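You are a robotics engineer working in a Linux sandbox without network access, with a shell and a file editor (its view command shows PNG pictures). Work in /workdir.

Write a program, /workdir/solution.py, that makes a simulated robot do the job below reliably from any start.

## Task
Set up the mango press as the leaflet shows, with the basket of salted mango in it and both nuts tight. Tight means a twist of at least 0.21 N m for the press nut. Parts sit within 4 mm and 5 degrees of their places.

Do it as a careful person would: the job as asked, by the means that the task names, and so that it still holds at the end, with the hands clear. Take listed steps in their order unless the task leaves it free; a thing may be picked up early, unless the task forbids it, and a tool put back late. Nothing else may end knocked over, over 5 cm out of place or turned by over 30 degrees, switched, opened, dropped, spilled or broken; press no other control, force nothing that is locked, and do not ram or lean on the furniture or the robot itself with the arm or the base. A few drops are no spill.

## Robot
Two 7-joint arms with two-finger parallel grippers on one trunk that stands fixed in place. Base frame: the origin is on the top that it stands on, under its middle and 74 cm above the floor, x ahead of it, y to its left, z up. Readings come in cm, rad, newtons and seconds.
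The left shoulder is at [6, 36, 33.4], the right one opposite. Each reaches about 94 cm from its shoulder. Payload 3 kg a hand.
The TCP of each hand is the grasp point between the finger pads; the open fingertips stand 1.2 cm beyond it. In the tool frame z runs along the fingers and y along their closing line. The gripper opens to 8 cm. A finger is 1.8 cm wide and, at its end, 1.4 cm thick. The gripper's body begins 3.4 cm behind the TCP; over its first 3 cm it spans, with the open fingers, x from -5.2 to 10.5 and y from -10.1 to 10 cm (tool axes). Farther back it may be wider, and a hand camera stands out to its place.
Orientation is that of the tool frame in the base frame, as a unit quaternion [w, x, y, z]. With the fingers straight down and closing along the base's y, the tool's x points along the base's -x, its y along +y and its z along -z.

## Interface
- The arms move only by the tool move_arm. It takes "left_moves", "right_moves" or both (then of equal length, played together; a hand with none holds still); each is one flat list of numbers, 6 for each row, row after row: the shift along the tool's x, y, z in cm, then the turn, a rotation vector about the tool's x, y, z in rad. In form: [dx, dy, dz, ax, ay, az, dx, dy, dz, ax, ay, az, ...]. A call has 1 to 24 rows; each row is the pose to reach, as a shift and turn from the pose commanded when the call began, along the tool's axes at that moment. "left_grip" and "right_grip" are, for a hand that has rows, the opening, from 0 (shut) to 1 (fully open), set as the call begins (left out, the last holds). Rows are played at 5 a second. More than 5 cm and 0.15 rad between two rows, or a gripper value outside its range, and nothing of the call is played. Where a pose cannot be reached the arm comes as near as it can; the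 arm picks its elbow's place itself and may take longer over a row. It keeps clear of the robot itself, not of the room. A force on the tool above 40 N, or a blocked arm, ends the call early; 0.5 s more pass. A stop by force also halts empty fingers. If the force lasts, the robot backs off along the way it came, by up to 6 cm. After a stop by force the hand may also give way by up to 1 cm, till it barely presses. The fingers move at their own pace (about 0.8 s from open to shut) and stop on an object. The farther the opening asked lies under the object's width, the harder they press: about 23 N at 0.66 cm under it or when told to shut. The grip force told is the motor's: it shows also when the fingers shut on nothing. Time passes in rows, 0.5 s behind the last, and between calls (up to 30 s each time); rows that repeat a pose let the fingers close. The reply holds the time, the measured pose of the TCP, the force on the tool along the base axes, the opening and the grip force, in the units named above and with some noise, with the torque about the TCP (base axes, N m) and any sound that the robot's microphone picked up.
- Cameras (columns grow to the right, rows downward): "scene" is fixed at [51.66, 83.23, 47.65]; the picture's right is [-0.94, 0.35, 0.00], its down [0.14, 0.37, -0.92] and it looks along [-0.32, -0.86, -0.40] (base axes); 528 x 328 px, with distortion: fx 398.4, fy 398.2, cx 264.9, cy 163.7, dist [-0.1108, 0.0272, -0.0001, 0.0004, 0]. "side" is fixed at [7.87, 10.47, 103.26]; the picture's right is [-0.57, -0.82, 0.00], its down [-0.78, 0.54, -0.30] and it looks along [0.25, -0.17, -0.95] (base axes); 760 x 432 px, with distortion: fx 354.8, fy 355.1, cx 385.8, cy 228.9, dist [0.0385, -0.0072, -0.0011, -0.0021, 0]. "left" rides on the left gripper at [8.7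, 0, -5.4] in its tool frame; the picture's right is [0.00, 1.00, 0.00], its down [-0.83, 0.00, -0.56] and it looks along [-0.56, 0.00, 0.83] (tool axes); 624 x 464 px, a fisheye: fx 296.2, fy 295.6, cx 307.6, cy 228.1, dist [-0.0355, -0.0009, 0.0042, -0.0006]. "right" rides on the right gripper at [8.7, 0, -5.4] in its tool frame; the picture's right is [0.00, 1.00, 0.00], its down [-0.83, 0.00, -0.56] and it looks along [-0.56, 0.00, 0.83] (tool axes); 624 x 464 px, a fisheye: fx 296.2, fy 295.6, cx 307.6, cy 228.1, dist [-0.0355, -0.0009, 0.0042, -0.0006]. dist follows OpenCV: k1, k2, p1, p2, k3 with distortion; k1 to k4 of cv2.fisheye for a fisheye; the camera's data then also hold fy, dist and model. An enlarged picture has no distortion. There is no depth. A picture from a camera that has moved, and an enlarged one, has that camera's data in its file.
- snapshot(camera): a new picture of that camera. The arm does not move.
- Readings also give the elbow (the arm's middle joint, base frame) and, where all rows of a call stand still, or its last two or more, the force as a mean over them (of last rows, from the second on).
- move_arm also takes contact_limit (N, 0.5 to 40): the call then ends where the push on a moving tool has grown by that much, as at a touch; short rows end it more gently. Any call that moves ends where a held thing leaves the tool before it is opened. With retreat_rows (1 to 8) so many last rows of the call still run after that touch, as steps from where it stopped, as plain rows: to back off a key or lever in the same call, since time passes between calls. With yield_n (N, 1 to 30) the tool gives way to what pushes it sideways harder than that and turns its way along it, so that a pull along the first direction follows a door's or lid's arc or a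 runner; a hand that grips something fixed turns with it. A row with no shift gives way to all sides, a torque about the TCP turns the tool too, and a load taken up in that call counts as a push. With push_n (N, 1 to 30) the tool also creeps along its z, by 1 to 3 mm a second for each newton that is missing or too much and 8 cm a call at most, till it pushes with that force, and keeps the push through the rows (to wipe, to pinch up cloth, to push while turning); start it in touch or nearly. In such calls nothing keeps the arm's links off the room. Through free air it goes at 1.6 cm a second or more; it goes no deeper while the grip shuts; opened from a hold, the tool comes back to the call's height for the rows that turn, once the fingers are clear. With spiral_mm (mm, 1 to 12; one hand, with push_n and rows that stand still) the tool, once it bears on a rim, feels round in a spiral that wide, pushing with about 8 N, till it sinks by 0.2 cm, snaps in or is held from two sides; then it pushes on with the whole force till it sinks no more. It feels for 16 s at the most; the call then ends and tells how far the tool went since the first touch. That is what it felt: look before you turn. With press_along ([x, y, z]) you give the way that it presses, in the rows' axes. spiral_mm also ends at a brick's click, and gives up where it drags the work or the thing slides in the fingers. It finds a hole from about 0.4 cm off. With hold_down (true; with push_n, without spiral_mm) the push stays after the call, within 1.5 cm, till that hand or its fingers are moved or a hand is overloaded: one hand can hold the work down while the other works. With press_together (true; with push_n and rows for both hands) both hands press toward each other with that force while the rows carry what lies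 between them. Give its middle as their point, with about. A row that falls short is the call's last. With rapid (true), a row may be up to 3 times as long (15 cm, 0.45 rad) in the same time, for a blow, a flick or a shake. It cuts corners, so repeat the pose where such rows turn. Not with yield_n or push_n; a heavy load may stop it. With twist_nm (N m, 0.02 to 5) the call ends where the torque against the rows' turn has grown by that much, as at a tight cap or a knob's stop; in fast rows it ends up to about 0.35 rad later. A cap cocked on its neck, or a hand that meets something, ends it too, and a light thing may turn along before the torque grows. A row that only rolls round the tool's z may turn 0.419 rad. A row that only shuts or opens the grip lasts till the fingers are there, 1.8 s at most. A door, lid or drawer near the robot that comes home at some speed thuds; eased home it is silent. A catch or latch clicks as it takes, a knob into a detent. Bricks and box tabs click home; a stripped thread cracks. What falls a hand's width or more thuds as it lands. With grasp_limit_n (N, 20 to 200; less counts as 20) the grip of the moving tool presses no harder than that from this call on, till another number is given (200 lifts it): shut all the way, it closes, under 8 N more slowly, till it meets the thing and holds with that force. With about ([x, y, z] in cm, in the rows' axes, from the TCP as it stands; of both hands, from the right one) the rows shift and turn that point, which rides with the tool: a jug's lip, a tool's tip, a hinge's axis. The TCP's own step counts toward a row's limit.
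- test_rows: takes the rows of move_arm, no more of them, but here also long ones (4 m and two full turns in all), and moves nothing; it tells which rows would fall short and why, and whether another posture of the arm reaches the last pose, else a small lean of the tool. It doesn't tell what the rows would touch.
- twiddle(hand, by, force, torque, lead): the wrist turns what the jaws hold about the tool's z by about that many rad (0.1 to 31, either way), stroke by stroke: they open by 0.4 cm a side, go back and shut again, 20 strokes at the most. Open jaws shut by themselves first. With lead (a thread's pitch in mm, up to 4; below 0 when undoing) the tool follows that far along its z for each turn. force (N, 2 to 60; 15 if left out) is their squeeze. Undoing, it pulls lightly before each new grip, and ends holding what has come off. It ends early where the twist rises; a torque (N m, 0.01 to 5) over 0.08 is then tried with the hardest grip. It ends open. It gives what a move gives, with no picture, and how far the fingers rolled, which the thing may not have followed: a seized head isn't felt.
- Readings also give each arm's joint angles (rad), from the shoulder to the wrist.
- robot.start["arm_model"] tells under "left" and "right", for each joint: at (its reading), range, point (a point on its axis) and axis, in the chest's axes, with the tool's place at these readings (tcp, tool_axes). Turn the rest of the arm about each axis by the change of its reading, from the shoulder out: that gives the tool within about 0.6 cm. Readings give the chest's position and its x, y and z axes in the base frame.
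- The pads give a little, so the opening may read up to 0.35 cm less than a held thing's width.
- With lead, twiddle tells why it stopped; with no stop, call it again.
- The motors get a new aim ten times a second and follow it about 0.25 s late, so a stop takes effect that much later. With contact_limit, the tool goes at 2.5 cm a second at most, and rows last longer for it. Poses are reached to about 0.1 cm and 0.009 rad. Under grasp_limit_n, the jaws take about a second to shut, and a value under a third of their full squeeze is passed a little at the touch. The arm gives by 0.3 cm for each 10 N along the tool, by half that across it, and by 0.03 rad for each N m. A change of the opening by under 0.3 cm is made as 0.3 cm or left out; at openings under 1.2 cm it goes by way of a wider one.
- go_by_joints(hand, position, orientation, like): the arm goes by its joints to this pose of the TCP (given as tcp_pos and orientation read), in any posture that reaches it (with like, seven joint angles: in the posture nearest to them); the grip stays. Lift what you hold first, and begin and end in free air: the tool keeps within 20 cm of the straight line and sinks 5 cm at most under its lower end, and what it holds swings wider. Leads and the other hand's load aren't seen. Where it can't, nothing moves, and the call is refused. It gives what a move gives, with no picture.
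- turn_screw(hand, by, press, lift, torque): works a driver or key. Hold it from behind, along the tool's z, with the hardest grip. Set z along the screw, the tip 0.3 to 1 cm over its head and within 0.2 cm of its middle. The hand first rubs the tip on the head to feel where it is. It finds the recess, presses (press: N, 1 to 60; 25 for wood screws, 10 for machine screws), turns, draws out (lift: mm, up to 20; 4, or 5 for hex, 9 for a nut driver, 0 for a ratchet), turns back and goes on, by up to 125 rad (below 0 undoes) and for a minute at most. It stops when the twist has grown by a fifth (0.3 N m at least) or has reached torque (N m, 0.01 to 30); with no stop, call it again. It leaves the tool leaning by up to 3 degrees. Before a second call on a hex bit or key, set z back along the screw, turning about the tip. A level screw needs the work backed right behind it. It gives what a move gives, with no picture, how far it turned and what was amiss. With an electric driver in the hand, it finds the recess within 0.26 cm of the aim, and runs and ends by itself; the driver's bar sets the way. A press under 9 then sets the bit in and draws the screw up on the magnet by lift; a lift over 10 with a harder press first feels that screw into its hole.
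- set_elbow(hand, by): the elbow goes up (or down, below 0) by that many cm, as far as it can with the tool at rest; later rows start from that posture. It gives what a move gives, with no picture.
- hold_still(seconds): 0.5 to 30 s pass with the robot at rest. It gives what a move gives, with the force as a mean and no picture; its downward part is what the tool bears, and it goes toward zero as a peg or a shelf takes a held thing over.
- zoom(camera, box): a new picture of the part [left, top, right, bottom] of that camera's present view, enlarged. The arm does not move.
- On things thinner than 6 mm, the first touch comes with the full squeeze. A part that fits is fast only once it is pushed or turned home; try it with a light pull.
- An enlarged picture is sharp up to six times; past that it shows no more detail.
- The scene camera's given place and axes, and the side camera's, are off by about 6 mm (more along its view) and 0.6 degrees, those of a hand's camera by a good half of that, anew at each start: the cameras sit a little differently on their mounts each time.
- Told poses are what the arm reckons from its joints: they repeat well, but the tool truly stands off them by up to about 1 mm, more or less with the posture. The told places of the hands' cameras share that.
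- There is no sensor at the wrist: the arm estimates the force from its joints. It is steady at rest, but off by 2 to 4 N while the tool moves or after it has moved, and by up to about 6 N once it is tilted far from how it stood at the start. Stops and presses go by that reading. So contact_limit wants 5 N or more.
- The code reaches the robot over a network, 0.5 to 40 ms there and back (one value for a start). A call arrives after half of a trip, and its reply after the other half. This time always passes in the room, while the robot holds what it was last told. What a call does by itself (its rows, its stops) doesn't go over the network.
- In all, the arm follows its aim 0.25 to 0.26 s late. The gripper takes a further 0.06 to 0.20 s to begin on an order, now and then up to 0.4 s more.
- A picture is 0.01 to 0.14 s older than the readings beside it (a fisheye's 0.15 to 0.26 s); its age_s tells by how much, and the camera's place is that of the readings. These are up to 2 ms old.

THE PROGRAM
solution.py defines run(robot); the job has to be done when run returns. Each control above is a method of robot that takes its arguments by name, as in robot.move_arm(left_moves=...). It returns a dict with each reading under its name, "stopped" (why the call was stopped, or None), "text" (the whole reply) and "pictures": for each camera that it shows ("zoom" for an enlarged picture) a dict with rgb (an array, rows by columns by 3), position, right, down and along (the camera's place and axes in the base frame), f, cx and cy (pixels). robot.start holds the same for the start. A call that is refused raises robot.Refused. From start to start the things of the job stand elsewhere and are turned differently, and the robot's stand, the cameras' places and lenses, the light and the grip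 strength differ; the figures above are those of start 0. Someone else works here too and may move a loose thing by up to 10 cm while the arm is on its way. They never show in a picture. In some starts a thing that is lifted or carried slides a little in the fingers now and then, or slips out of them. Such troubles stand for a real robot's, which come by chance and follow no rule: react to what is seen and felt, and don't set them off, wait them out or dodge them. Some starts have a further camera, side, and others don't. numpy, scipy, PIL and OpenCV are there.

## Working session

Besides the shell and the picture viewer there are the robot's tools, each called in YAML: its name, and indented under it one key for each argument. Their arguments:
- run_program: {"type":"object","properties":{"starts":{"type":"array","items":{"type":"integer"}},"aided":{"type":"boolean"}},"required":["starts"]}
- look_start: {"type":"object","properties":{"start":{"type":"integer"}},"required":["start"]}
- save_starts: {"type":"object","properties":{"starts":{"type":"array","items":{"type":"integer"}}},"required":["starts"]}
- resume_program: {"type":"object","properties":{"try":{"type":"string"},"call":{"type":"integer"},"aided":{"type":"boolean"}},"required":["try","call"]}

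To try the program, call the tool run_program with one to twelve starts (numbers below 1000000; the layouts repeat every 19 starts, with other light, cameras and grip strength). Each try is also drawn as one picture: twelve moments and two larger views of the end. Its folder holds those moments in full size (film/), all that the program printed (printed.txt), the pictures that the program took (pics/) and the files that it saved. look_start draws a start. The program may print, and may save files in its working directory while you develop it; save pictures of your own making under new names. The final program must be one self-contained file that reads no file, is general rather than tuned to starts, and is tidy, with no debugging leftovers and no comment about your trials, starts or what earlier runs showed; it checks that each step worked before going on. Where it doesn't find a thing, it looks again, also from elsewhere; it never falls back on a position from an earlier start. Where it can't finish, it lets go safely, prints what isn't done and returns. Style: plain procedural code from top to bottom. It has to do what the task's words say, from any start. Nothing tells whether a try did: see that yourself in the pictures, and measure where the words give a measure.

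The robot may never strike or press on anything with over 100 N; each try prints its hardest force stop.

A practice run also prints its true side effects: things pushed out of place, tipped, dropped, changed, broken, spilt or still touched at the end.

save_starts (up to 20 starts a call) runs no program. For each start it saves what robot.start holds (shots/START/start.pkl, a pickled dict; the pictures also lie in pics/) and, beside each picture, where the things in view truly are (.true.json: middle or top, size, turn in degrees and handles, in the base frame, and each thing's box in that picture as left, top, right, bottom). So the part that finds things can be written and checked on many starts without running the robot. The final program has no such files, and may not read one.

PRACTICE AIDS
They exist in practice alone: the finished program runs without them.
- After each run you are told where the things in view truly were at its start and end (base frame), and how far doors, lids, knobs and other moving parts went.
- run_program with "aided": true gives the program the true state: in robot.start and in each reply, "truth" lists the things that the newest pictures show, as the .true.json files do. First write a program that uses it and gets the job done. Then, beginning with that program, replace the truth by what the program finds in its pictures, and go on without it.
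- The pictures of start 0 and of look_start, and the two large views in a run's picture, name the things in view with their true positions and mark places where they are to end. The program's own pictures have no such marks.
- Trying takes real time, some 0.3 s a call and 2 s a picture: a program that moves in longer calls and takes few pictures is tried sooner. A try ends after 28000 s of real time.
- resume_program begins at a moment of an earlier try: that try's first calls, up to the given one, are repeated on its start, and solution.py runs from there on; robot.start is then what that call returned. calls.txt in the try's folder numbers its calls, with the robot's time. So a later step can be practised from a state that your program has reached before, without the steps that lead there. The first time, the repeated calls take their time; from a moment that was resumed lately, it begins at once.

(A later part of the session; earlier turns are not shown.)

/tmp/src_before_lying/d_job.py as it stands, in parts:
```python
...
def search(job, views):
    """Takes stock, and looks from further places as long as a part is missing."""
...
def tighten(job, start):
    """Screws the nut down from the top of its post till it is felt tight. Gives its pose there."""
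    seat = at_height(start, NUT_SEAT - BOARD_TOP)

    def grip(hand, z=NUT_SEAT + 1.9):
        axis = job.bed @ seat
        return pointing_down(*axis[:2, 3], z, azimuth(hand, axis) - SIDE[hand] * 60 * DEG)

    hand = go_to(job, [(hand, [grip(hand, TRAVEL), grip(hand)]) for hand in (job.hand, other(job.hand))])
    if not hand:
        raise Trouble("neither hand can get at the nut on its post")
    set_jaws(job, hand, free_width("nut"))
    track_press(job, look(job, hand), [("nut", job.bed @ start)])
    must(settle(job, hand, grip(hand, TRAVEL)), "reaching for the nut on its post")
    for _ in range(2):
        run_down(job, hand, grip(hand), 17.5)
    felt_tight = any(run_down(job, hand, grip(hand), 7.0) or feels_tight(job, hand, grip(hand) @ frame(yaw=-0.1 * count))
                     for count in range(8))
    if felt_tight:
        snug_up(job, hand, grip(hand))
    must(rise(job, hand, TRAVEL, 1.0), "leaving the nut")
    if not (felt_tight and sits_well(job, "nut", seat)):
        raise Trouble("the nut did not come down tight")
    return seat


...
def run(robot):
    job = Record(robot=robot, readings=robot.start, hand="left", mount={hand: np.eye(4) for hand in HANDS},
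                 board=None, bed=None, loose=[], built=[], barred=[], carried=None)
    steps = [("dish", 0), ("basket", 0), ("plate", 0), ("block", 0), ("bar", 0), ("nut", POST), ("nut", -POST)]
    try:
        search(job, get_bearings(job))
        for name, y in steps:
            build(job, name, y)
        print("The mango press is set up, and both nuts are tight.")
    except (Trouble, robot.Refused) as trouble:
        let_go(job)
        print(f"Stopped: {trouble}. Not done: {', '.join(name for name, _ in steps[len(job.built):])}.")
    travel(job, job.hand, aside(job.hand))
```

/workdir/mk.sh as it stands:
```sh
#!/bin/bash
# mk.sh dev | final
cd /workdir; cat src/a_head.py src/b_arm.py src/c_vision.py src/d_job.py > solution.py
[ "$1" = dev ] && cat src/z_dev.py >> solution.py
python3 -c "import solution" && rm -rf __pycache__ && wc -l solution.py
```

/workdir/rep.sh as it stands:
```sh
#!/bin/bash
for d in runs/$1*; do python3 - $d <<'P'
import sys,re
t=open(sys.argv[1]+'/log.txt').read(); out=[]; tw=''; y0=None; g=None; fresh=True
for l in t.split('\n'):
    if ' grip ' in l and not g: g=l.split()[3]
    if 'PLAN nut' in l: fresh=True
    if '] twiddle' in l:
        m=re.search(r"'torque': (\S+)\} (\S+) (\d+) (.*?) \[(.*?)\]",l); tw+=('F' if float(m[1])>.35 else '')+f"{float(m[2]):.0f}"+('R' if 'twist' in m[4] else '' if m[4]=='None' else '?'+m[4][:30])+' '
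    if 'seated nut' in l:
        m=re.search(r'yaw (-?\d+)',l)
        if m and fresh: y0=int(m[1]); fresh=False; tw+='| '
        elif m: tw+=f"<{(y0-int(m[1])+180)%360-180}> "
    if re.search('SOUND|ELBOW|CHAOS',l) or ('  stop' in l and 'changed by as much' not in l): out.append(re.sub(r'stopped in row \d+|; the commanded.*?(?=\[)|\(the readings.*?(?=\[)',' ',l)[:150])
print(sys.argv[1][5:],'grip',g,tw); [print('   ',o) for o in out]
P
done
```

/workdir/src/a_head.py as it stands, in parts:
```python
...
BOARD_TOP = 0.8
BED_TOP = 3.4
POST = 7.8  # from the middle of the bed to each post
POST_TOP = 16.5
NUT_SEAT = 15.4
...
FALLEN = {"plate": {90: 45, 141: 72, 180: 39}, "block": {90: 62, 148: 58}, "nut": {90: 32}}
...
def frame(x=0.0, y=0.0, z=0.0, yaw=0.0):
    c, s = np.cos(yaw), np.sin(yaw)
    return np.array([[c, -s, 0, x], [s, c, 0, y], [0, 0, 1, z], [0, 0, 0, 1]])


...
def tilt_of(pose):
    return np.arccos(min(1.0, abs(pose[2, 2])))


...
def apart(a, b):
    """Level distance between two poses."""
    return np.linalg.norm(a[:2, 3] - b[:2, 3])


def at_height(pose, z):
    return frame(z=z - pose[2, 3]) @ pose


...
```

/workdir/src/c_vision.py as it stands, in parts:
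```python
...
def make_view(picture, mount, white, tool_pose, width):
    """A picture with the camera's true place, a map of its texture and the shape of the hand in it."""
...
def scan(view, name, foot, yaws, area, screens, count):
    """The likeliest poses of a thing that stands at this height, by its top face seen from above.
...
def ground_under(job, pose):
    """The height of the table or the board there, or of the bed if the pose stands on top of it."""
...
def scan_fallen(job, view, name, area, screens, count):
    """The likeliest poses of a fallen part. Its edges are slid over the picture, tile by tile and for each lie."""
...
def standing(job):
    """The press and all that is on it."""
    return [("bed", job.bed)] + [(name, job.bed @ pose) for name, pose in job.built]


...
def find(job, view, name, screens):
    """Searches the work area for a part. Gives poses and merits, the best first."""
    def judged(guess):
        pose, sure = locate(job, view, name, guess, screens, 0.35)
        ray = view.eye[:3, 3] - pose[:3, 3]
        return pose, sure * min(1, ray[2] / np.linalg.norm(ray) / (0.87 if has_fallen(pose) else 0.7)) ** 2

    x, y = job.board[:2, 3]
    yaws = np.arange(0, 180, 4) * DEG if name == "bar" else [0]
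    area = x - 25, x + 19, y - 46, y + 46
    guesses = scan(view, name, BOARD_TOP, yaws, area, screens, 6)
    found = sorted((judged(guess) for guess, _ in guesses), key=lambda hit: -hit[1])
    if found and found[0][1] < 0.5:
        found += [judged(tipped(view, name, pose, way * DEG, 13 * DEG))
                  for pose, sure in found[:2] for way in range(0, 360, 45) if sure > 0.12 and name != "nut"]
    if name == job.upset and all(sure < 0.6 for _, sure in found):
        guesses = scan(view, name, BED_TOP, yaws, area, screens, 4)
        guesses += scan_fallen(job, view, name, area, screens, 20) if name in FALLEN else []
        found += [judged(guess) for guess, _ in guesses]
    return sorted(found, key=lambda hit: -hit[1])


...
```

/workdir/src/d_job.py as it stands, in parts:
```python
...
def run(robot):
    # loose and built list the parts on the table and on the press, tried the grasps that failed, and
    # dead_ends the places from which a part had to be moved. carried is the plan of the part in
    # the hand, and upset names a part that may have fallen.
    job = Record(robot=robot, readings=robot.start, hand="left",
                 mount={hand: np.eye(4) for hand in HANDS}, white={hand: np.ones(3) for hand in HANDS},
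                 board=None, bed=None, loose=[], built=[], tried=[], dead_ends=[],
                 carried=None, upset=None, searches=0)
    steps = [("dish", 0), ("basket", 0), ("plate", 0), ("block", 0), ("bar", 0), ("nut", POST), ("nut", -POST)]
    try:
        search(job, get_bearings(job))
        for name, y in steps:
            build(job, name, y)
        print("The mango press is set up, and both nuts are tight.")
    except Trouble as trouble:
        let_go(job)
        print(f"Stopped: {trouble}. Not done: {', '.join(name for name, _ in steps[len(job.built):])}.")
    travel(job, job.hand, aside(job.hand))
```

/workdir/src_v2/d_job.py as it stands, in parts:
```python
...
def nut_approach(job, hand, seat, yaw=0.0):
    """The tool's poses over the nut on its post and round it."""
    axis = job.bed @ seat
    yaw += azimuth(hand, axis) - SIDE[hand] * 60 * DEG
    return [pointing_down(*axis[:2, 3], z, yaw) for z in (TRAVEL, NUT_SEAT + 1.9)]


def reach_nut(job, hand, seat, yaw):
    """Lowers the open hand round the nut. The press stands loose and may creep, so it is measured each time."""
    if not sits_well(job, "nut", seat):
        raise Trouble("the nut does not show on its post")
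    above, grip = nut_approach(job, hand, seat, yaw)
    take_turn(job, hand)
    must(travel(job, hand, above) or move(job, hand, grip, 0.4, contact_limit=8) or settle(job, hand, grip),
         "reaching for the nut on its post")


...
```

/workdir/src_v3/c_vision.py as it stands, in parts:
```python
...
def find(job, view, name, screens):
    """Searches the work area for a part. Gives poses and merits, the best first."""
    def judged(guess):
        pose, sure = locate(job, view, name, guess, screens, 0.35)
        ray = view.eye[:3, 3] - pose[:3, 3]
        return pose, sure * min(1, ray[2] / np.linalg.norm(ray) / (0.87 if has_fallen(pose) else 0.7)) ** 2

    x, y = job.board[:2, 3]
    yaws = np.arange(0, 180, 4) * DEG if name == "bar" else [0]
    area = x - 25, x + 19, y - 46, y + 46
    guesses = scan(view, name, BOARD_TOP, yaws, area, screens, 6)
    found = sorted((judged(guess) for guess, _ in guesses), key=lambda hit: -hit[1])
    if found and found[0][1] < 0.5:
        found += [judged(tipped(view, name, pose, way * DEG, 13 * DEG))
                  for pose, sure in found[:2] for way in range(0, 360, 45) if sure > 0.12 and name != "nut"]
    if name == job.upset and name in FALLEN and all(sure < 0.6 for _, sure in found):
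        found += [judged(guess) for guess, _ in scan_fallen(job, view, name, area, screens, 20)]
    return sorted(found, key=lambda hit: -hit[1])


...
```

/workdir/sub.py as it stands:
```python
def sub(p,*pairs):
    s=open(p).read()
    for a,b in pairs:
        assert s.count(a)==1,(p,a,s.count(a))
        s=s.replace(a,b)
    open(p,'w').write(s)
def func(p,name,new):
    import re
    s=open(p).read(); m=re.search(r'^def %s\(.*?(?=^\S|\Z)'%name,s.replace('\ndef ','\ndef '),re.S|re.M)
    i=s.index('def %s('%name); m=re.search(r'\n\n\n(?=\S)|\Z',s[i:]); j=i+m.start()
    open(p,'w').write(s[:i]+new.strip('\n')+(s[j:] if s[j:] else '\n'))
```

```bash
cd /workdir && python3 - <<'E'
from sub import sub
sub('src/a_head.py', ("BED_TOP = 3.4\n", "BED_TOP = 3.5\n"))
sub('src/c_vision.py', ('''    if name == job.upset and all(sure < 0.6 for _, sure in found):
        guesses = scan(view, name, BED_TOP, yaws, area, screens, 4)
        guesses += scan_fallen(job, view, name, area, screens, 20) if name in FALLEN else []
        found += [judged(guess) for guess, _ in guesses]
''','''    if name == job.upset and name in FALLEN and all(sure < 0.6 for _, sure in found):
        found += [judged(guess) for guess, _ in scan_fallen(job, view, name, area, screens, 20)]
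'''),
('''    guesses = scan(view, name, BOARD_TOP, yaws, area, screens, 6)
''','''    guesses = scan(view, name, BOARD_TOP, yaws, area, screens, 6)
    if name == job.upset:
        higher = scan(view, name, BED_TOP, yaws, area, screens, 6)
        guesses += [(guess, score) for guess, score in higher if ground_under(job, guess) == BED_TOP]
'''))
E
./mk.sh final; cat > t_bedfp.py <<'E'
import pickle,glob,sys,cv2,numpy as np
from multiprocessing import Pool
import solution as S
cv2.setNumThreads(1)
def load(run):
    L=pickle.load(open(f'runs/{run}/log.pkl','rb'))
    fs=sorted((f for f in glob.glob(f'runs/{run}/pics/*.png') if not f.split('/')[-1].startswith('000')),key=lambda f:int(f.split('/')[-1].split('_')[0]))
    assert len(fs)==len(L),(len(fs),len(L)); return L,fs
S.scan_fallen=lambda *a:[]
def one(a):
    run,i,e,f=a
    if e['bed'] is None or e['tag'] not in ('aim_grasp','survey','search','<listcomp>'): return []
    v=S.make_view(dict(e['pic'],rgb=cv2.imread(f)[...,::-1]),e['mount'],e['white'],e['tool'],e['opening']); out=[]
    for name in S.PARTS:
        if any(n==name for n,_ in e['built']): continue
        job=S.Record(bed=e['bed'],board=e['board'],built=e['built'],loose=[],upset=name)
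        hits=[(p,s) for p,s in S.find(job,v,name,S.standing(job)) if S.ground_under(job,p)==S.BED_TOP]
        T=[(p,t) for n,p,t in e['T'] if n==name and 3<p[2,3]<4]
        if hits:
            p,s=hits[0]; d=min([S.apart(p,q) for q,t in T]+[99])
            out.append((run,i,e['tag'],name,round(s,2),round(d,2),round(S.tilt_of(p)/S.DEG),[t for q,t in T],[n for n,q,t in e['T'] if 3<q[2,3]<4 and n!='basket']))
    return out
if __name__=='__main__':
    jobs=[(r,i,e,f) for r in sys.argv[1:] for i,(e,f) in enumerate(zip(*load(r)))]
    R=[x for o in Pool().map(one,jobs,1) for x in o]
    print('false:'); [print(' ',r) for r in sorted((r for r in R if r[5]>1.5),key=lambda r:-r[4])[:10]]
    print('tilted dish:',[(r[1],r[2][:3],float(r[4]),float(r[5]),r[6]) for r in R if r[3]=='dish' and r[7]==[7]][:24])
E
time OMP_NUM_THREADS=1 OPENBLAS_NUM_THREADS=1 python3 t_bedfp.py 080_start20 080_start157 080_start34
```

```text
1479 solution.py
false:
  ('080_start20', 9, 'aim_grasp', 'nut', np.float64(0.32), 99, 0, [], [])
  ('080_start34', 26, 'aim_grasp', 'block', np.float64(0.32), 99, 0, [], [])
  ('080_start20', 145, 'aim_grasp', 'nut', np.float64(0.29), 99, 0, [], [])
  ('080_start20', 17, 'aim_grasp', 'nut', np.float64(0.27), 99, 0, [], ['dish'])
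  ('080_start20', 25, 'survey', 'dish', np.float64(0.27), np.float64(3.06), 13, [7], ['dish'])
  ('080_start157', 15, 'aim_grasp', 'block', np.float64(0.27), 99, 0, [], ['dish'])
  ('080_start20', 73, 'aim_grasp', 'block', np.float64(0.26), 99, 0, [], [])
  ('080_start20', 32, 'survey', 'dish', np.float64(0.25), np.float64(10.34), 0, [7], ['dish'])
  ('080_start20', 50, 'survey', 'dish', np.float64(0.25), np.float64(3.42), 0, [7], ['dish'])
  ('080_start20', 55, 'survey', 'dish', np.float64(0.25), np.float64(2.68), 14, [7], ['dish'])
tilted dish: [(12, 'aim', 0.39, 0.63, 11), (13, 'sur', 0.5, 1.37, 9), (14, 'sur', 0.24, 3.46, 0), (15, 'sea', 0.45, 0.13, 0), (16, 'aim', 0.62, 0.26, 7), (17, 'aim', 0.35, 0.22, 6), (18, 'sur', 0.46, 1.39, 8), (19, 'sur', 0.23, 10.36, 0), (20, 'sea', 0.34, 0.47, 0), (21, 'sea', 0.44, 0.07, 0), (22, 'aim', 0.51, 0.32, 7), (23, 'aim', 0.36, 0.2, 0), (24, 'sur', 0.48, 1.15, 10), (25, 'sur', 0.27, 3.06, 13), (26, 'sea', 0.34, 0.44, 0), (27, 'sea', 0.34, 0.93, 10), (28, 'sea', 0.5, 0.16, 0), (29, 'aim', 0.37, 0.37, 0), (30, 'aim', 0.24, 2.15, 0), (31, 'sur', 0.5, 1.35, 10), (32, 'sur', 0.25, 10.34, 0), (33, 'sea', 0.48, 0.14, 0), (34, 'aim', 0.59, 0.27, 7), (35, 'aim', 0.42, 1.07, 8)]
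real	6m44.142s
user	12m56.384s
sys	0m21.175s
```

```bash
cd /workdir; ./mk.sh dev
```

```text
1563 solution.py
```

run_program:
  starts: [158,159]
  aided: true

```text
start 158: the program ran to its end; ended at 1035 s after 605 calls; force stops 0; side effects: none; picture: runs/081_start158/film.png
truly, at the start (base frame, cm): brine dish middle [38.2, 22.8, 2.1], turned -90.0 degrees; mango basket middle [38.8, -16.2, 4.3], turned -90.0 degrees; pressing plate middle [24.7, 23.6, 2.3], turned 31.0 degrees; pressure block middle [39.0, 32.4, 3.5], turned 145.0 degrees; press bar middle [23.8, -18.9, 1.6], turned -90.0 degrees; press nut middle [31.7, -20.8, 1.5], turned 176.0 degrees; press nut middle [39.6, -23.9, 1.5], turned -145.0 degrees; mango press leaflet middle [59.0, 4.2, 13.3], turned -83.0 degrees; press bed middle [33.0, 3.3, 8.6], turned -90.0 degrees; press work board middle [33.0, 3.3, 0.4], turned -90.0 degrees
truly, at the end (base frame, cm): brine dish middle [32.6, 3.3, 4.2], turned -122.0 degrees; mango basket middle [32.7, 3.4, 6.8], turned -90.0 degrees; pressing plate middle [32.6, 3.3, 10.0], turned 41.0 degrees; pressure block middle [32.6, 3.4, 12.0], turned 111.0 degrees; press bar middle [32.6, 3.4, 14.6], turned -89.0 degrees; press nut middle [32.7, -4.4, 16.1], turned 159.0 degrees; press nut middle [32.6, 11.2, 16.1], turned -90.0 degrees; mango press leaflet middle [59.0, 4.2, 13.3], turned -83.0 degrees
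The mango press is set up, and both nuts are tight.

start 159: the program ran to its end; ended at 1037 s after 617 calls; force stops 0; side effects: none; picture: runs/081_start159/film.png
truly, at the start (base frame, cm): brine dish middle [38.2, 22.8, 2.1], turned -90.0 degrees; mango basket middle [38.8, -16.2, 4.3], turned -90.0 degrees; pressing plate middle [21.6, 22.0, 2.3], turned 5.0 degrees; pressure block middle [26.0, 31.6, 3.5], turned -90.0 degrees; press bar middle [23.8, -18.9, 1.6], turned -90.0 degrees; press nut middle [30.9, -20.9, 1.5], turned -31.0 degrees; press nut middle [39.6, -27.1, 1.5], turned 117.0 degrees; mango press leaflet middle [57.4, 3.0, 13.3], turned -92.0 degrees; press bed middle [33.0, 3.3, 8.6], turned -90.0 degrees; press work board middle [33.0, 3.3, 0.4], turned -90.0 degrees
truly, at the end (base frame, cm): brine dish middle [32.9, 3.2, 4.2], turned -125.0 degrees; mango basket middle [32.9, 3.2, 6.8], turned -93.0 degrees; pressing plate middle [32.8, 3.2, 10.0], turned 28.0 degrees; pressure block middle [32.8, 3.2, 12.0], turned -81.0 degrees; press bar middle [32.9, 3.2, 14.6], turned -91.0 degrees; press nut middle [33.1, 11.0, 16.1], turned -49.0 degrees; press nut middle [32.8, -4.6, 16.1], turned 173.0 degrees; mango press leaflet middle [57.4, 3.0, 13.3], turned -92.0 degrees
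Trying the bar again: while lifting the bar: stopped in row 4 (left hand): the held thing left the tool.
The mango press is set up, and both nuts are tight.
```

```bash
cd /workdir && cat > drift.py <<'E'
import sys,re,pickle,numpy as np
for run in sys.argv[1:]:
    print(run); t=open(f'runs/{run}/log.txt').read(); t=t[t.index('PLAN nut'):]; last=None
    for l in t.split('\n'):
        m=re.match(r'\[(\d+) p(\d+)\]\s+press \[(.*?), (.*?), .*?\] (\S+)',l)
        if m: last=m
        if 'seated nut' in l and last and 'after' not in l:
            e=re.search(r'seated nut (\[.*?\]).*?(err \[.*?\])? tilt',l); print('  ',last[1],'bed',last[3],last[4],last[5],'nut off',e and e[1],e and e[2])
        if '] twiddle' in l: print('   TW',re.sub(r"\{.*'hand': '(\w+)'.*\}",r'\1',l).replace('the twist at the wrist rose to the torque asked for','R')[:110])
        if 'PLAN nut' in l: print(l[:50])
E
python3 drift.py 081_start158
```

```text
081_start158
PLAN nut right [39.65, -23.98, 2.15] 15 -> [32.95,
   361 bed 32.94 3.27 0.7 nut off [-0.07, -0.06, 0.18] err [-0.1, -0.1, 0.14]
   367 bed 32.87 3.41 0.6 nut off [-0.05, -0.09, 0.15] err [-0.12, 0.06, 0.02]
   TW [438 p52] twiddle right 17.506 7 None [32.94, 11.2, 16.9] [0.6, 0.2, -0.4] [0.06, 0.15, 0.04]
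   443 bed 32.95 3.26 0.8 nut off [-0.05, -0.08, 0.11] err [0.03, -0.09, 0.08]
   TW [513 p53] twiddle right 17.506 7 None [32.88, 11.18, 16.81] [0.7, 0.5, -0.5] [0.06, 0.15, 0.02]
   518 bed 32.93 3.28 0.8 nut off [-0.03, -0.07, 0.09] err [-0.0, -0.05, 0.12]
   TW [574 p54] twiddle right 6.999 7 None [32.83, 11.17, 17.38] [0.6, 0.1, -1.6] [-0.19, 0.1, -0.03]
   578 bed 32.89 3.29 0.8 nut off [-0.1, -0.11, 0.12] err [-0.0, -0.11, 0.14]
   591 bed 32.88 3.32 1.0 nut off [-0.06, -0.08, 0.06] err [0.02, -0.14, 0.09]
   604 bed 32.83 3.34 1.0 nut off [-0.08, -0.11, 0.09] err [0.0, -0.14, 0.1]
   618 bed 32.79 3.36 1.3 nut off [-0.11, -0.09, 0.11] err [-0.0, -0.15, 0.14]
   632 bed 32.79 3.37 1.5 nut off [-0.11, -0.09, 0.11] err [0.08, -0.14, 0.14]
   645 bed 32.74 3.42 1.5 nut off [-0.1, -0.08, 0.1] err [0.03, -0.09, 0.12]
   658 bed 32.74 3.41 1.5 nut off [-0.11, -0.08, 0.1] err [0.02, -0.1, 0.13]
   674 bed 32.74 3.41 1.5 nut off [-0.11, -0.07, 0.1] err [0.01, -0.19, 0.13]
[684 p64] PLAN nut left [31.73, -20.89, 2.29] -120
   730 bed 32.68 3.44 1.5 nut off [-0.03, 0.01, 0.06] err [-0.02, -0.09, 0.11]
   732 bed 32.67 3.43 1.5 nut off [0.05, 0.01, 0.12] err [-0.04, -0.01, 0.19]
   TW [802 p73] twiddle left 17.506 7 None [32.87, -4.33, 16.8] [1.5, 1.1, -1.9] [-0.32, -0.1, 0.11]
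   808 bed 32.67 3.5 1.4 nut off [0.04, -0.01, 0.14] err [-0.02, 0.14, 0.13]
   TW [880 p74] twiddle left 17.506 7 None [32.82, -4.32, 16.85] [-0.3, 0.5, -1.4] [-0.11, -0.19, 0.08]
   885 bed 32.65 3.46 1.2 nut off [0.04, 0.02, 0.13] err [-0.11, 0.1, 0.19]
   TW [941 p75] twiddle left 3.805 7 R [32.94, -4.36, 17.11] [-0.4, 1.8, -1.9] [-0.29, -0.39, -0.03]
   947 bed 32.63 3.43 1.3 nut off [0.02, 0.01, 0.07] err [-0.11, 0.05, 0.11]
   961 bed 32.64 3.44 1.1 nut off [0.02, 0.03, 0.07] err [-0.05, 0.06, 0.11]
   974 bed 32.62 3.43 1.1 nut off [0.04, 0.02, 0.09] err [-0.06, 0.07, 0.15]
   987 bed 32.58 3.43 1.0 nut off [0.03, 0.02, 0.08] err [-0.1, 0.06, 0.11]
   1000 bed 32.57 3.41 0.8 nut off [0.02, 0.02, 0.08] err [-0.04, 0.04, 0.13]
   1016 bed 32.58 3.41 0.7 nut off [0.05, 0.02, 0.1] err [-0.04, 0.06, 0.13]
   1031 bed 32.54 3.42 0.7 nut off [0.03, 0.02, 0.08] err [-0.08, 0.05, 0.13]
```

```bash
cd /workdir && python3 - <<'E'
from sub import sub
sub('src/d_job.py',
('''    """Lowers the open hand round the nut. The press stands loose and may creep, so it is measured each time."""
''','''    """Lowers the open hand round the nut.

    The loose press creeps toward the grip, so it is measured each time and gripped a little toward its home.
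    """
'''),
('''    above, grip = nut_approach(job, hand, seat, yaw)
''','''    homeward = frame(*np.clip(((job.home - job.bed) @ seat)[:2, 3], -0.12, 0.12))
    above, grip = (homeward @ pose for pose in nut_approach(job, hand, seat, yaw))
'''),
('''    seat = at_height(start, NUT_SEAT - BOARD_TOP)
''','''    seat, job.home = at_height(start, NUT_SEAT - BOARD_TOP), job.bed
'''),
('''    # the hand, and upset names a part that may have fallen.
''','''    # the hand, upset names a part that may have fallen, and home is where the bed stood before a nut was turned.
'''),
("board=None, bed=None, loose","board=None, bed=None, home=None, loose"))
E
./mk.sh dev
```

```text
1567 solution.py
```

run_program:
  starts: [158,155,41,144]
  aided: true

```text
start 158: the program ran to its end; ended at 1003 s after 608 calls; force stops 0; side effects: none; picture: runs/082_start158/film.png
truly, at the start (base frame, cm): brine dish middle [38.2, 22.8, 2.1], turned -90.0 degrees; mango basket middle [38.8, -16.2, 4.3], turned -90.0 degrees; pressing plate middle [24.7, 23.6, 2.3], turned 31.0 degrees; pressure block middle [39.0, 32.4, 3.5], turned 145.0 degrees; press bar middle [23.8, -18.9, 1.6], turned -90.0 degrees; press nut middle [31.7, -20.8, 1.5], turned 176.0 degrees; press nut middle [39.6, -23.9, 1.5], turned -145.0 degrees; mango press leaflet middle [59.0, 4.2, 13.3], turned -83.0 degrees; press bed middle [33.0, 3.3, 8.6], turned -90.0 degrees; press work board middle [33.0, 3.3, 0.4], turned -90.0 degrees
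truly, at the end (base frame, cm): brine dish middle [33.0, 3.3, 4.2], turned -121.0 degrees; mango basket middle [32.9, 3.3, 6.8], turned -90.0 degrees; pressing plate middle [32.9, 3.3, 10.0], turned 40.0 degrees; pressure block middle [32.9, 3.3, 12.0], turned 110.0 degrees; press bar middle [32.8, 3.2, 14.6], turned -90.0 degrees; press nut middle [32.9, -4.5, 16.1], turned 156.0 degrees; press nut middle [32.9, 11.1, 16.1], turned -93.0 degrees; mango press leaflet middle [59.0, 4.2, 13.3], turned -83.0 degrees
The mango press is set up, and both nuts are tight.

start 155: the program ran to its end; ended at 1009 s after 597 calls; force stops 0; side effects: none; picture: runs/082_start155/film.png
truly, at the start (base frame, cm): brine dish middle [38.2, 22.8, 2.1], turned -90.0 degrees; mango basket middle [38.8, -16.2, 4.3], turned -90.0 degrees; pressing plate middle [26.0, 21.8, 2.3], turned -90.0 degrees; pressure block middle [22.2, 13.8, 3.5], turned -158.0 degrees; press bar middle [23.8, -18.9, 1.6], turned -90.0 degrees; press nut middle [22.4, -3.8, 1.5], turned 80.0 degrees; press nut middle [30.5, -25.7, 1.5], turned -90.0 degrees; mango press leaflet middle [56.8, -4.5, 13.3], turned -89.0 degrees; press bed middle [33.0, 3.3, 8.6], turned -90.0 degrees; press work board middle [33.0, 3.3, 0.4], turned -90.0 degrees
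truly, at the end (base frame, cm): brine dish middle [33.0, 3.4, 4.2], turned -79.0 degrees; mango basket middle [33.0, 3.4, 6.8], turned -12.0 degrees; pressing plate middle [33.0, 3.3, 10.0], turned -65.0 degrees; pressure block middle [33.1, 3.3, 12.0], turned 137.0 degrees; press bar middle [33.0, 3.3, 14.6], turned -91.0 degrees; press nut middle [32.8, -4.4, 16.1], turned -35.0 degrees; press nut middle [33.1, 11.2, 16.1], turned -102.0 degrees; mango press leaflet middle [56.8, -4.5, 13.3], turned -89.0 degrees
Trying the basket again: the basket has been moved.
The mango press is set up, and both nuts are tight.

start 41: the program ran to its end; ended at 1018 s after 602 calls; force stops 0; side effects: none; picture: runs/082_start41/film.png
truly, at the start (base frame, cm): brine dish middle [38.2, 22.8, 2.1], turned -90.0 degrees; mango basket middle [38.8, -16.2, 4.3], turned -90.0 degrees; pressing plate middle [26.0, 21.8, 2.3], turned -90.0 degrees; pressure block middle [22.2, 13.8, 3.5], turned -158.0 degrees; press bar middle [23.8, -18.9, 1.6], turned -90.0 degrees; press nut middle [22.4, -3.8, 1.5], turned 80.0 degrees; press nut middle [30.5, -25.7, 1.5], turned -90.0 degrees; mango press leaflet middle [56.8, -4.5, 13.3], turned -89.0 degrees; press bed middle [33.0, 3.3, 8.6], turned -90.0 degrees
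truly, at the end (base frame, cm): brine dish middle [32.9, 3.4, 4.2], turned -79.0 degrees; mango basket middle [32.9, 3.4, 6.8], turned -91.0 degrees; pressing plate middle [32.9, 3.3, 10.0], turned -65.0 degrees; pressure block middle [32.9, 3.3, 12.0], turned 138.0 degrees; press bar middle [32.9, 3.3, 14.6], turned -90.0 degrees; press nut middle [32.8, -4.4, 16.1], turned -18.0 degrees; press nut middle [33.0, 11.2, 16.1], turned -93.0 degrees; mango press leaflet middle [56.8, -4.5, 13.3], turned -89.0 degrees
Trying the dish again: while lifting the dish: stopped in row 4 (right hand): the held thing left the tool.
The mango press is set up, and both nuts are tight.

start 144: the program ran to its end; ended at 1083 s after 605 calls; force stops 0; side effects: none; picture: runs/082_start144/film.png
truly, at the start (base frame, cm): brine dish middle [38.2, 22.8, 2.1], turned -90.0 degrees; mango basket middle [38.8, -16.2, 4.3], turned -90.0 degrees; pressing plate middle [21.6, 28.7, 2.3], turned -34.0 degrees; pressure block middle [35.7, 32.5, 3.5], turned 153.0 degrees; press bar middle [23.8, -18.9, 1.6], turned -90.0 degrees; press nut middle [37.7, -23.8, 1.5], turned -67.0 degrees; press nut middle [30.5, -25.7, 1.5], turned -90.0 degrees; mango press leaflet middle [58.7, 5.7, 13.3], turned -96.0 degrees
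truly, at the end (base frame, cm): brine dish middle [33.0, 3.5, 4.2], turned -122.0 degrees; mango basket middle [33.0, 3.4, 6.8], turned -88.0 degrees; pressing plate middle [33.0, 3.5, 10.0], turned -39.0 degrees; pressure block middle [33.0, 3.4, 12.0], turned 147.0 degrees; press bar middle [33.0, 3.4, 14.6], turned -91.0 degrees; press nut middle [32.9, -4.3, 16.1], turned -19.0 degrees; press nut middle [33.1, 11.3, 16.1], turned -99.0 degrees; mango press leaflet middle [58.7, 5.7, 13.3], turned -96.0 degrees
The mango press is set up, and both nuts are tight.
```

```bash
cd /workdir && ./rep.sh 082 | cut -c1-420; ./mk.sh final; diff final_v5.py solution.py; awk 'length>120' solution.py; grep -c -E 'open\(|truth|pickle' solution.py
cp solution.py final_v6.py; rm -rf src_v6; cp -r src src_v6
```

```text
082_start144 grip 42.1 | <0> 18 <-77> 18 <-160> 7 <12> <12> 1R <12> <12> <14> <14> <16> <17> <17> <17> <17> | <0> 18 <-78> 18 <-153> 3R <10> <10> <12> <14> <14> <14> <14> <14> <14> 
082_start155 grip 24.7 | <0> 18 <-73> 18 <-152> 4R <12> <12> <16> <17> <17> <18> <18> <19> <19> | <0> 18 <-81> 18 <-159> 3R <10> <10> <16> <16> <16> <17> <18> <19> <19> 
082_start158 grip 30.4 | <0> 18 <-78> 18 <-158> 2R <9> <9> <15> <15> <15> <15> <16> <16> <16> | <0> 18 <-75> 18 <-163> 7 <11> <13> <13> <14> <14> <15> <15> <17> <17> <17> 
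    [906 p75]   stop move_arm   (left hand): the torque grew by the amount asked [32.97, -4.37, 17.27] [0.0, 1.4, -1.9]
082_start41 grip 20.3 | <0> 18 <-77> 18 <-154> 4R <12> <12> <13> <13> <15> <15> <16> <17> <17> | <0> 18 <-75> 18 <-160> 6R <10> <10> <11> <12> <13> <13> <13> <14> <14> 
    [95 p10]   stop move_arm   (right hand): the held thing left the tool [33.13, 24.11, 8.0] [-0.1, 0.8, 0.0]
1483 solution.py
27a28
> BED_TOP = 3.5
456a458
>     around = points[points[:, 2] > ground_under(job, place) + 0.1]
464c466
<             cost = awkwardness(hand, grasp, width, points) + x ** 2 / 12 + max(x, 0) / 4 + abs(lean) / 5
---
>             cost = awkwardness(hand, grasp, width, around) + x ** 2 / 12 + max(x, 0) / 4 + abs(lean) / 5
497a500
>     around = points[points[:, 2] > ground_under(job, place) + 0.1]
506c509
<         cost = awkwardness(hand, grasp, width + 2, points)
---
>         cost = awkwardness(hand, grasp, width + 2, around)
829a833,836
>     """The height of the table or the board there, or of the bed if the pose stands on top of it."""
>     x, y, _ = np.abs(apply(inverse(job.bed), pose[:3, 3]))
>     if x < 6.9 and y < 11.1 and pose[2, 3] > BED_TOP - 0.5 and not has_fallen(pose):
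>         return BED_TOP
932a940,942
>     if name == job.upset:
>         higher = scan(view, name, BED_TOP, yaws, area, screens, 6)
>         guesses += [(guess, score) for guess, score in higher if ground_under(job, guess) == BED_TOP]
1369c1379,1382
<     """Lowers the open hand round the nut. The press stands loose and may creep, so it is measured each time."""
---
>     """Lowers the open hand round the nut.
> 
>     The loose press creeps toward the grip, so it is measured each time and gripped a little toward its home.
>     """
1372c1385,1386
<     above, grip = nut_approach(job, hand, seat, yaw)
---
>     homeward = frame(*np.clip(((job.home - job.bed) @ seat)[:2, 3], -0.12, 0.12))
>     above, grip = (homeward @ pose for pose in nut_approach(job, hand, seat, yaw))
1413c1427
<     seat = at_height(start, NUT_SEAT - BOARD_TOP)
---
>     seat, job.home = at_height(start, NUT_SEAT - BOARD_TOP), job.bed
1455c1469
<     # the hand, and upset names a part that may have fallen.
---
>     # the hand, upset names a part that may have fallen, and home is where the bed stood before a nut was turned.
1458c1472
<                  board=None, bed=None, loose=[], built=[], tried=[], dead_ends=[],
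---
>                  board=None, bed=None, home=None, loose=[], built=[], tried=[], dead_ends=[],
0
```

run_program:
  starts: [170,171,172,173,174,175,176,177,178,179]

```text
start 170: the program ran to its end; ended at 1018 s after 588 calls; force stops 0; side effects: none; picture: runs/083_start170/film.png
truly, at the start (base frame, cm): brine dish middle [33.2, 27.8, 2.1], turned -90.0 degrees; mango basket middle [33.7, -9.5, 4.3], turned -111.0 degrees; pressing plate middle [22.2, 24.8, 2.3], turned -76.0 degrees; pressure block middle [31.6, 37.1, 3.5], turned -137.0 degrees; press bar middle [17.3, -17.4, 1.6], turned 109.0 degrees; press nut middle [25.0, -12.5, 1.5], turned -75.0 degrees; press nut middle [31.4, -22.1, 1.5], turned 158.0 degrees; mango press leaflet middle [55.3, 9.6, 13.3], turned -90.0 degrees; press bed middle [28.0, 8.3, 8.6], turned -90.0 degrees; press work board middle [28.0, 8.3, 0.4], turned -90.0 degrees
truly, at the end (base frame, cm): brine dish middle [28.0, 8.4, 4.2], turned -79.0 degrees; mango basket middle [28.1, 8.3, 6.8], turned -23.0 degrees; pressing plate middle [28.1, 8.3, 10.0], turned -37.0 degrees; pressure block middle [28.1, 8.2, 12.0], turned -143.0 degrees; press bar middle [28.0, 8.3, 14.6], turned 89.0 degrees; press nut middle [28.1, 16.1, 16.1], turned -72.0 degrees; press nut middle [27.8, 0.5, 16.1], turned 152.0 degrees; mango press leaflet middle [55.3, 9.6, 13.3], turned -90.0 degrees
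Trying the block again: the block has been moved.
The mango press is set up, and both nuts are tight.

start 171: the program ran to its end; ended at 1030 s after 584 calls; force stops 0; side effects: none; picture: runs/083_start171/film.png
truly, at the start (base frame, cm): brine dish middle [38.2, 22.8, 2.1], turned -90.0 degrees; mango basket middle [38.8, -16.2, 4.3], turned -90.0 degrees; pressing plate middle [26.0, 23.5, 2.3], turned 113.0 degrees; pressure block middle [41.0, 32.1, 3.5], turned -174.0 degrees; press bar middle [23.8, -18.9, 1.6], turned -90.0 degrees; press nut middle [28.8, -26.6, 1.5], turned 44.0 degrees; press nut middle [41.6, -27.4, 1.5], turned -121.0 degrees; mango press leaflet middle [58.2, 4.0, 13.3], turned -86.0 degrees; press bed middle [33.0, 3.3, 8.6], turned -90.0 degrees; press work board middle [33.0, 3.3, 0.4], turned -90.0 degrees
truly, at the end (base frame, cm): brine dish middle [33.1, 3.4, 4.2], turned -121.0 degrees; mango basket middle [33.1, 3.3, 6.8], turned -89.0 degrees; pressing plate middle [33.1, 3.4, 10.0], turned 122.0 degrees; pressure block middle [33.0, 3.3, 12.0], turned 151.0 degrees; press bar middle [33.0, 3.3, 14.6], turned -90.0 degrees; press nut middle [33.0, -4.5, 16.1], turned 30.0 degrees; press nut middle [33.0, 11.1, 16.1], turned -60.0 degrees; mango press leaflet middle [58.2, 4.0, 13.3], turned -86.0 degrees
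The mango press is set up, and both nuts are tight.

start 172: the program ran to its end; ended at 992 s after 598 calls; force stops 0; side effects: none; picture: runs/083_start172/film.png
truly, at the start (base frame, cm): brine dish middle [38.2, 22.8, 2.1], turned -90.0 degrees; mango basket middle [38.8, -16.2, 4.3], turned -90.0 degrees; pressing plate middle [27.1, 23.9, 2.3], turned -175.0 degrees; pressure block middle [26.8, 33.9, 3.5], turned 39.0 degrees; press bar middle [23.8, -18.9, 1.6], turned -90.0 degrees; press nut middle [22.0, -1.2, 1.5], turned 27.0 degrees; press nut middle [31.2, -11.7, 1.5], turned -154.0 degrees; mango press leaflet middle [58.2, 2.5, 13.3], turned -95.0 degrees; press bed middle [33.0, 3.3, 8.6], turned -90.0 degrees; press work board middle [33.0, 3.3, 0.4], turned -90.0 degrees
truly, at the end (base frame, cm): brine dish middle [33.0, 3.3, 4.2], turned -123.0 degrees; mango basket middle [33.0, 3.3, 6.8], turned -92.0 degrees; pressing plate middle [33.0, 3.3, 10.0], turned -166.0 degrees; pressure block middle [33.0, 3.3, 12.0], turned 48.0 degrees; press bar middle [33.0, 3.3, 14.6], turned -91.0 degrees; press nut middle [33.1, 11.2, 16.1], turned -43.0 degrees; press nut middle [32.8, -4.4, 16.1], turned 176.0 degrees; mango press leaflet middle [58.2, 2.5, 13.3], turned -95.0 degrees
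The mango press is set up, and both nuts are tight.

start 173: the program ran to its end; ended at 1059 s after 603 calls; force stops 0; side effects: none; picture: runs/083_start173/film.png
truly, at the start (base frame, cm): brine dish middle [38.2, 17.8, 2.1], turned -90.0 degrees; mango basket middle [38.8, -21.2, 4.3], turned -90.0 degrees; pressing plate middle [23.8, 16.2, 2.3], turned -34.0 degrees; pressure block middle [23.0, 27.1, 3.5], turned -172.0 degrees; press bar middle [23.8, -23.9, 1.6], turned -90.0 degrees; press nut middle [28.6, -21.6, 1.5], turned -103.0 degrees; press nut middle [40.9, -32.0, 1.5], turned -165.0 degrees; mango press leaflet middle [59.6, 3.7, 13.3], turned -95.0 degrees; press bed middle [33.0, -1.7, 8.6], turned -90.0 degrees; press work board middle [33.0, -1.7, 0.4], turned -90.0 degrees
truly, at the end (base frame, cm): brine dish middle [33.0, -1.7, 4.2], turned -167.0 degrees; mango basket middle [33.0, -1.7, 6.8], turned -62.0 degrees; pressing plate middle [33.1, -1.7, 10.0], turned -9.0 degrees; pressure block middle [33.1, -1.7, 12.0], turned -164.0 degrees; press bar middle [33.0, -1.8, 14.6], turned -90.0 degrees; press nut middle [33.0, -9.5, 16.1], turned -103.0 degrees; press nut middle [33.1, 6.1, 16.1], turned -90.0 degrees; mango press leaflet middle [59.6, 3.7, 13.3], turned -95.0 degrees
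The mango press is set up, and both nuts are tight.

start 174: the program ran to its end; ended at 964 s after 570 calls; force stops 0; side effects: none; picture: runs/083_start174/film.png
truly, at the start (base frame, cm): brine dish middle [38.2, 22.8, 2.1], turned -90.0 degrees; mango basket middle [38.8, -16.2, 4.3], turned -90.0 degrees; pressing plate middle [26.0, 21.8, 2.3], turned -90.0 degrees; pressure block middle [22.2, 13.8, 3.5], turned -158.0 degrees; press bar middle [23.8, -18.9, 1.6], turned -90.0 degrees; press nut middle [22.4, -3.8, 1.5], turned 80.0 degrees; press nut middle [30.5, -25.7, 1.5], turned -90.0 degrees; mango press leaflet middle [56.8, -4.5, 13.3], turned -89.0 degrees; press bed middle [33.0, 3.3, 8.6], turned -90.0 degrees; press work board middle [33.0, 3.3, 0.4], turned -90.0 degrees
truly, at the end (base frame, cm): brine dish middle [32.8, 3.3, 4.2], turned -78.0 degrees; mango basket middle [32.8, 3.3, 6.8], turned -92.0 degrees; pressing plate middle [32.8, 3.3, 10.0], turned -66.0 degrees; pressure block middle [32.7, 3.3, 12.0], turned -109.0 degrees; press bar middle [32.7, 3.3, 14.6], turned -91.0 degrees; press nut middle [32.6, -4.5, 16.1], turned -31.0 degrees; press nut middle [33.0, 11.1, 16.1], turned -100.0 degrees; mango press leaflet middle [56.8, -4.5, 13.3], turned -89.0 degrees
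The mango press is set up, and both nuts are tight.

start 175: the program ran to its end; ended at 993 s after 593 calls; force stops 0; side effects: none; picture: runs/083_start175/film.png
truly, at the start (base frame, cm): brine dish middle [38.2, 22.8, 2.1], turned -90.0 degrees; mango basket middle [40.3, -16.1, 4.3], turned -113.0 degrees; pressing plate middle [24.0, 22.7, 2.3], turned 83.0 degrees; pressure block middle [21.3, 32.7, 3.5], turned -58.0 degrees; press bar middle [23.8, -18.9, 1.6], turned -90.0 degrees; press nut middle [29.5, -23.6, 1.5], turned -26.0 degrees; press nut middle [39.0, -26.3, 1.5], turned 78.0 degrees; mango press leaflet middle [58.7, 0.0, 13.3], turned -87.0 degrees; press bed middle [33.0, 3.3, 8.6], turned -90.0 degrees; press work board middle [33.0, 3.3, 0.4], turned -90.0 degrees
truly, at the end (base frame, cm): brine dish middle [33.1, 3.4, 4.2], turned -122.0 degrees; mango basket middle [33.2, 3.4, 6.8], turned -115.0 degrees; pressing plate middle [33.2, 3.4, 10.0], turned 76.0 degrees; pressure block middle [33.2, 3.3, 12.0], turned -62.0 degrees; press bar middle [33.0, 3.3, 14.6], turned -91.0 degrees; press nut middle [33.2, 11.2, 16.1], turned -36.0 degrees; press nut middle [32.9, -4.4, 16.1], turned 128.0 degrees; mango press leaflet middle [58.7, 0.0, 13.3], turned -87.0 degrees
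The mango press is set up, and both nuts are tight.

start 176: the program ran to its end; ended at 1016 s after 594 calls; force stops 0; side effects: none; picture: runs/083_start176/film.png
truly, at the start (base frame, cm): brine dish middle [38.2, 22.8, 2.1], turned -90.0 degrees; mango basket middle [38.8, -16.2, 4.3], turned -90.0 degrees; pressing plate middle [26.5, 19.8, 2.3], turned 81.0 degrees; pressure block middle [22.1, 10.9, 3.5], turned -45.0 degrees; press bar middle [23.8, -26.6, 1.6], turned 55.0 degrees; press nut middle [23.1, -2.6, 1.5], turned 125.0 degrees; press nut middle [33.6, -26.1, 1.5], turned 171.0 degrees; mango press leaflet middle [57.9, 9.7, 13.3], turned -89.0 degrees; press bed middle [33.0, 3.3, 8.6], turned -90.0 degrees; press work board middle [33.0, 3.3, 0.4], turned -90.0 degrees
truly, at the end (base frame, cm): brine dish middle [32.9, 3.3, 4.2], turned -76.0 degrees; mango basket middle [33.0, 3.3, 6.8], turned -89.0 degrees; pressing plate middle [33.1, 3.2, 10.0], turned 103.0 degrees; pressure block middle [33.0, 3.3, 12.0], turned 5.0 degrees; press bar middle [32.9, 3.3, 14.6], turned 90.0 degrees; press nut middle [32.9, -4.5, 16.1], turned 16.0 degrees; press nut middle [33.0, 11.1, 16.1], turned 157.0 degrees; mango press leaflet middle [57.9, 9.7, 13.3], turned -89.0 degrees
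Trying the bar again: while lifting the bar: stopped in row 5 (left hand): the held thing left the tool.
The mango press is set up, and both nuts are tight.

start 177: the program ran to its end; ended at 1056 s after 603 calls; force stops 0; side effects: none; picture: runs/083_start177/film.png
truly, at the start (base frame, cm): brine dish middle [38.2, 22.8, 2.1], turned -90.0 degrees; mango basket middle [38.8, -16.2, 4.3], turned -90.0 degrees; pressing plate middle [24.7, 23.6, 2.3], turned 31.0 degrees; pressure block middle [39.0, 32.4, 3.5], turned 145.0 degrees; press bar middle [23.8, -18.9, 1.6], turned -90.0 degrees; press nut middle [31.7, -20.8, 1.5], turned 176.0 degrees; press nut middle [39.6, -23.9, 1.5], turned -145.0 degrees; mango press leaflet middle [59.0, 4.2, 13.3], turned -83.0 degrees; press bed middle [33.0, 3.3, 8.6], turned -90.0 degrees; press work board middle [33.0, 3.3, 0.4], turned -90.0 degrees
truly, at the end (base frame, cm): brine dish middle [32.7, 3.3, 4.2], turned -123.0 degrees; mango basket middle [32.7, 3.3, 6.8], turned -90.0 degrees; pressing plate middle [32.7, 3.3, 10.0], turned 39.0 degrees; pressure block middle [32.6, 3.3, 12.0], turned 109.0 degrees; press bar middle [32.7, 3.2, 14.6], turned -91.0 degrees; press nut middle [32.6, -4.6, 16.1], turned 159.0 degrees; press nut middle [32.9, 11.0, 16.1], turned -89.0 degrees; mango press leaflet middle [59.0, 4.2, 13.3], turned -83.0 degrees
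Trying the nut again: the nut has been moved.
The mango press is set up, and both nuts are tight.

start 178: the program ran to its end; ended at 997 s after 587 calls; force stops 0; side effects: none; picture: runs/083_start178/film.png
truly, at the start (base frame, cm): brine dish middle [38.2, 22.8, 2.1], turned -90.0 degrees; mango basket middle [38.8, -16.2, 4.3], turned -90.0 degrees; pressing plate middle [21.6, 22.0, 2.3], turned 5.0 degrees; pressure block middle [26.0, 31.6, 3.5], turned -90.0 degrees; press bar middle [23.8, -18.9, 1.6], turned -90.0 degrees; press nut middle [30.9, -20.9, 1.5], turned -31.0 degrees; press nut middle [39.6, -27.1, 1.5], turned 117.0 degrees; mango press leaflet middle [57.4, 3.0, 13.3], turned -92.0 degrees; press bed middle [33.0, 3.3, 8.6], turned -90.0 degrees; press work board middle [33.0, 3.3, 0.4], turned -90.0 degrees
truly, at the end (base frame, cm): brine dish middle [32.9, 3.4, 4.2], turned -120.0 degrees; mango basket middle [33.0, 3.4, 6.8], turned -87.0 degrees; pressing plate middle [33.0, 3.3, 10.0], turned 29.0 degrees; pressure block middle [33.0, 3.4, 12.0], turned -80.0 degrees; press bar middle [32.9, 3.4, 14.6], turned -91.0 degrees; press nut middle [32.8, -4.5, 16.1], turned -46.0 degrees; press nut middle [33.1, 11.1, 16.1], turned 172.0 degrees; mango press leaflet middle [57.4, 3.0, 13.3], turned -92.0 degrees
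The mango press is set up, and both nuts are tight.

start 179: the program ran to its end; ended at 983 s after 587 calls; force stops 0; side effects: none; picture: runs/083_start179/film.png
truly, at the start (base frame, cm): brine dish middle [38.2, 22.8, 2.1], turned -90.0 degrees; mango basket middle [37.4, -15.3, 4.3], turned -90.0 degrees; pressing plate middle [21.7, 21.8, 2.3], turned 29.0 degrees; pressure block middle [37.6, 32.8, 3.5], turned -131.0 degrees; press bar middle [23.8, -18.9, 1.6], turned -90.0 degrees; press nut middle [30.0, -13.2, 1.5], turned -90.0 degrees; press nut middle [28.5, -24.0, 1.5], turned -171.0 degrees; mango press leaflet middle [57.7, 9.5, 13.3], turned -93.0 degrees
truly, at the end (base frame, cm): brine dish middle [32.9, 3.3, 4.2], turned -124.0 degrees; mango basket middle [33.0, 3.3, 6.8], turned -59.0 degrees; pressing plate middle [32.9, 3.3, 10.0], turned 37.0 degrees; pressure block middle [32.9, 3.3, 12.0], turned -152.0 degrees; press bar middle [32.9, 3.3, 14.6], turned -92.0 degrees; press nut middle [32.7, -4.5, 16.1], turned -126.0 degrees; press nut middle [33.2, 11.1, 16.1], turned 175.0 degrees; mango press leaflet middle [57.7, 9.5, 13.3], turned -93.0 degrees
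Trying the basket again: the basket has been moved.
The mango press is set up, and both nuts are tight.
```

```bash
cd /workdir; cat > ends.py <<'E'
import glob,sys,cv2,numpy as np
t=[]
for d in sorted(glob.glob(f'runs/{sys.argv[1]}_*')):
    im=cv2.resize(cv2.imread(sorted(glob.glob(d+'/film/*.png'))[-1]),(400,250)); cv2.putText(im,d[-3:],(5,20),0,.7,(0,255,255),2); t.append(im)
t+=[np.zeros_like(t[0])]*(12-len(t))
cv2.imwrite('m.png',np.vstack([np.hstack(t[i:i+4]) for i in range(0,12,4)]))
E
python3 ends.py 083
```

```text
(no output)
```

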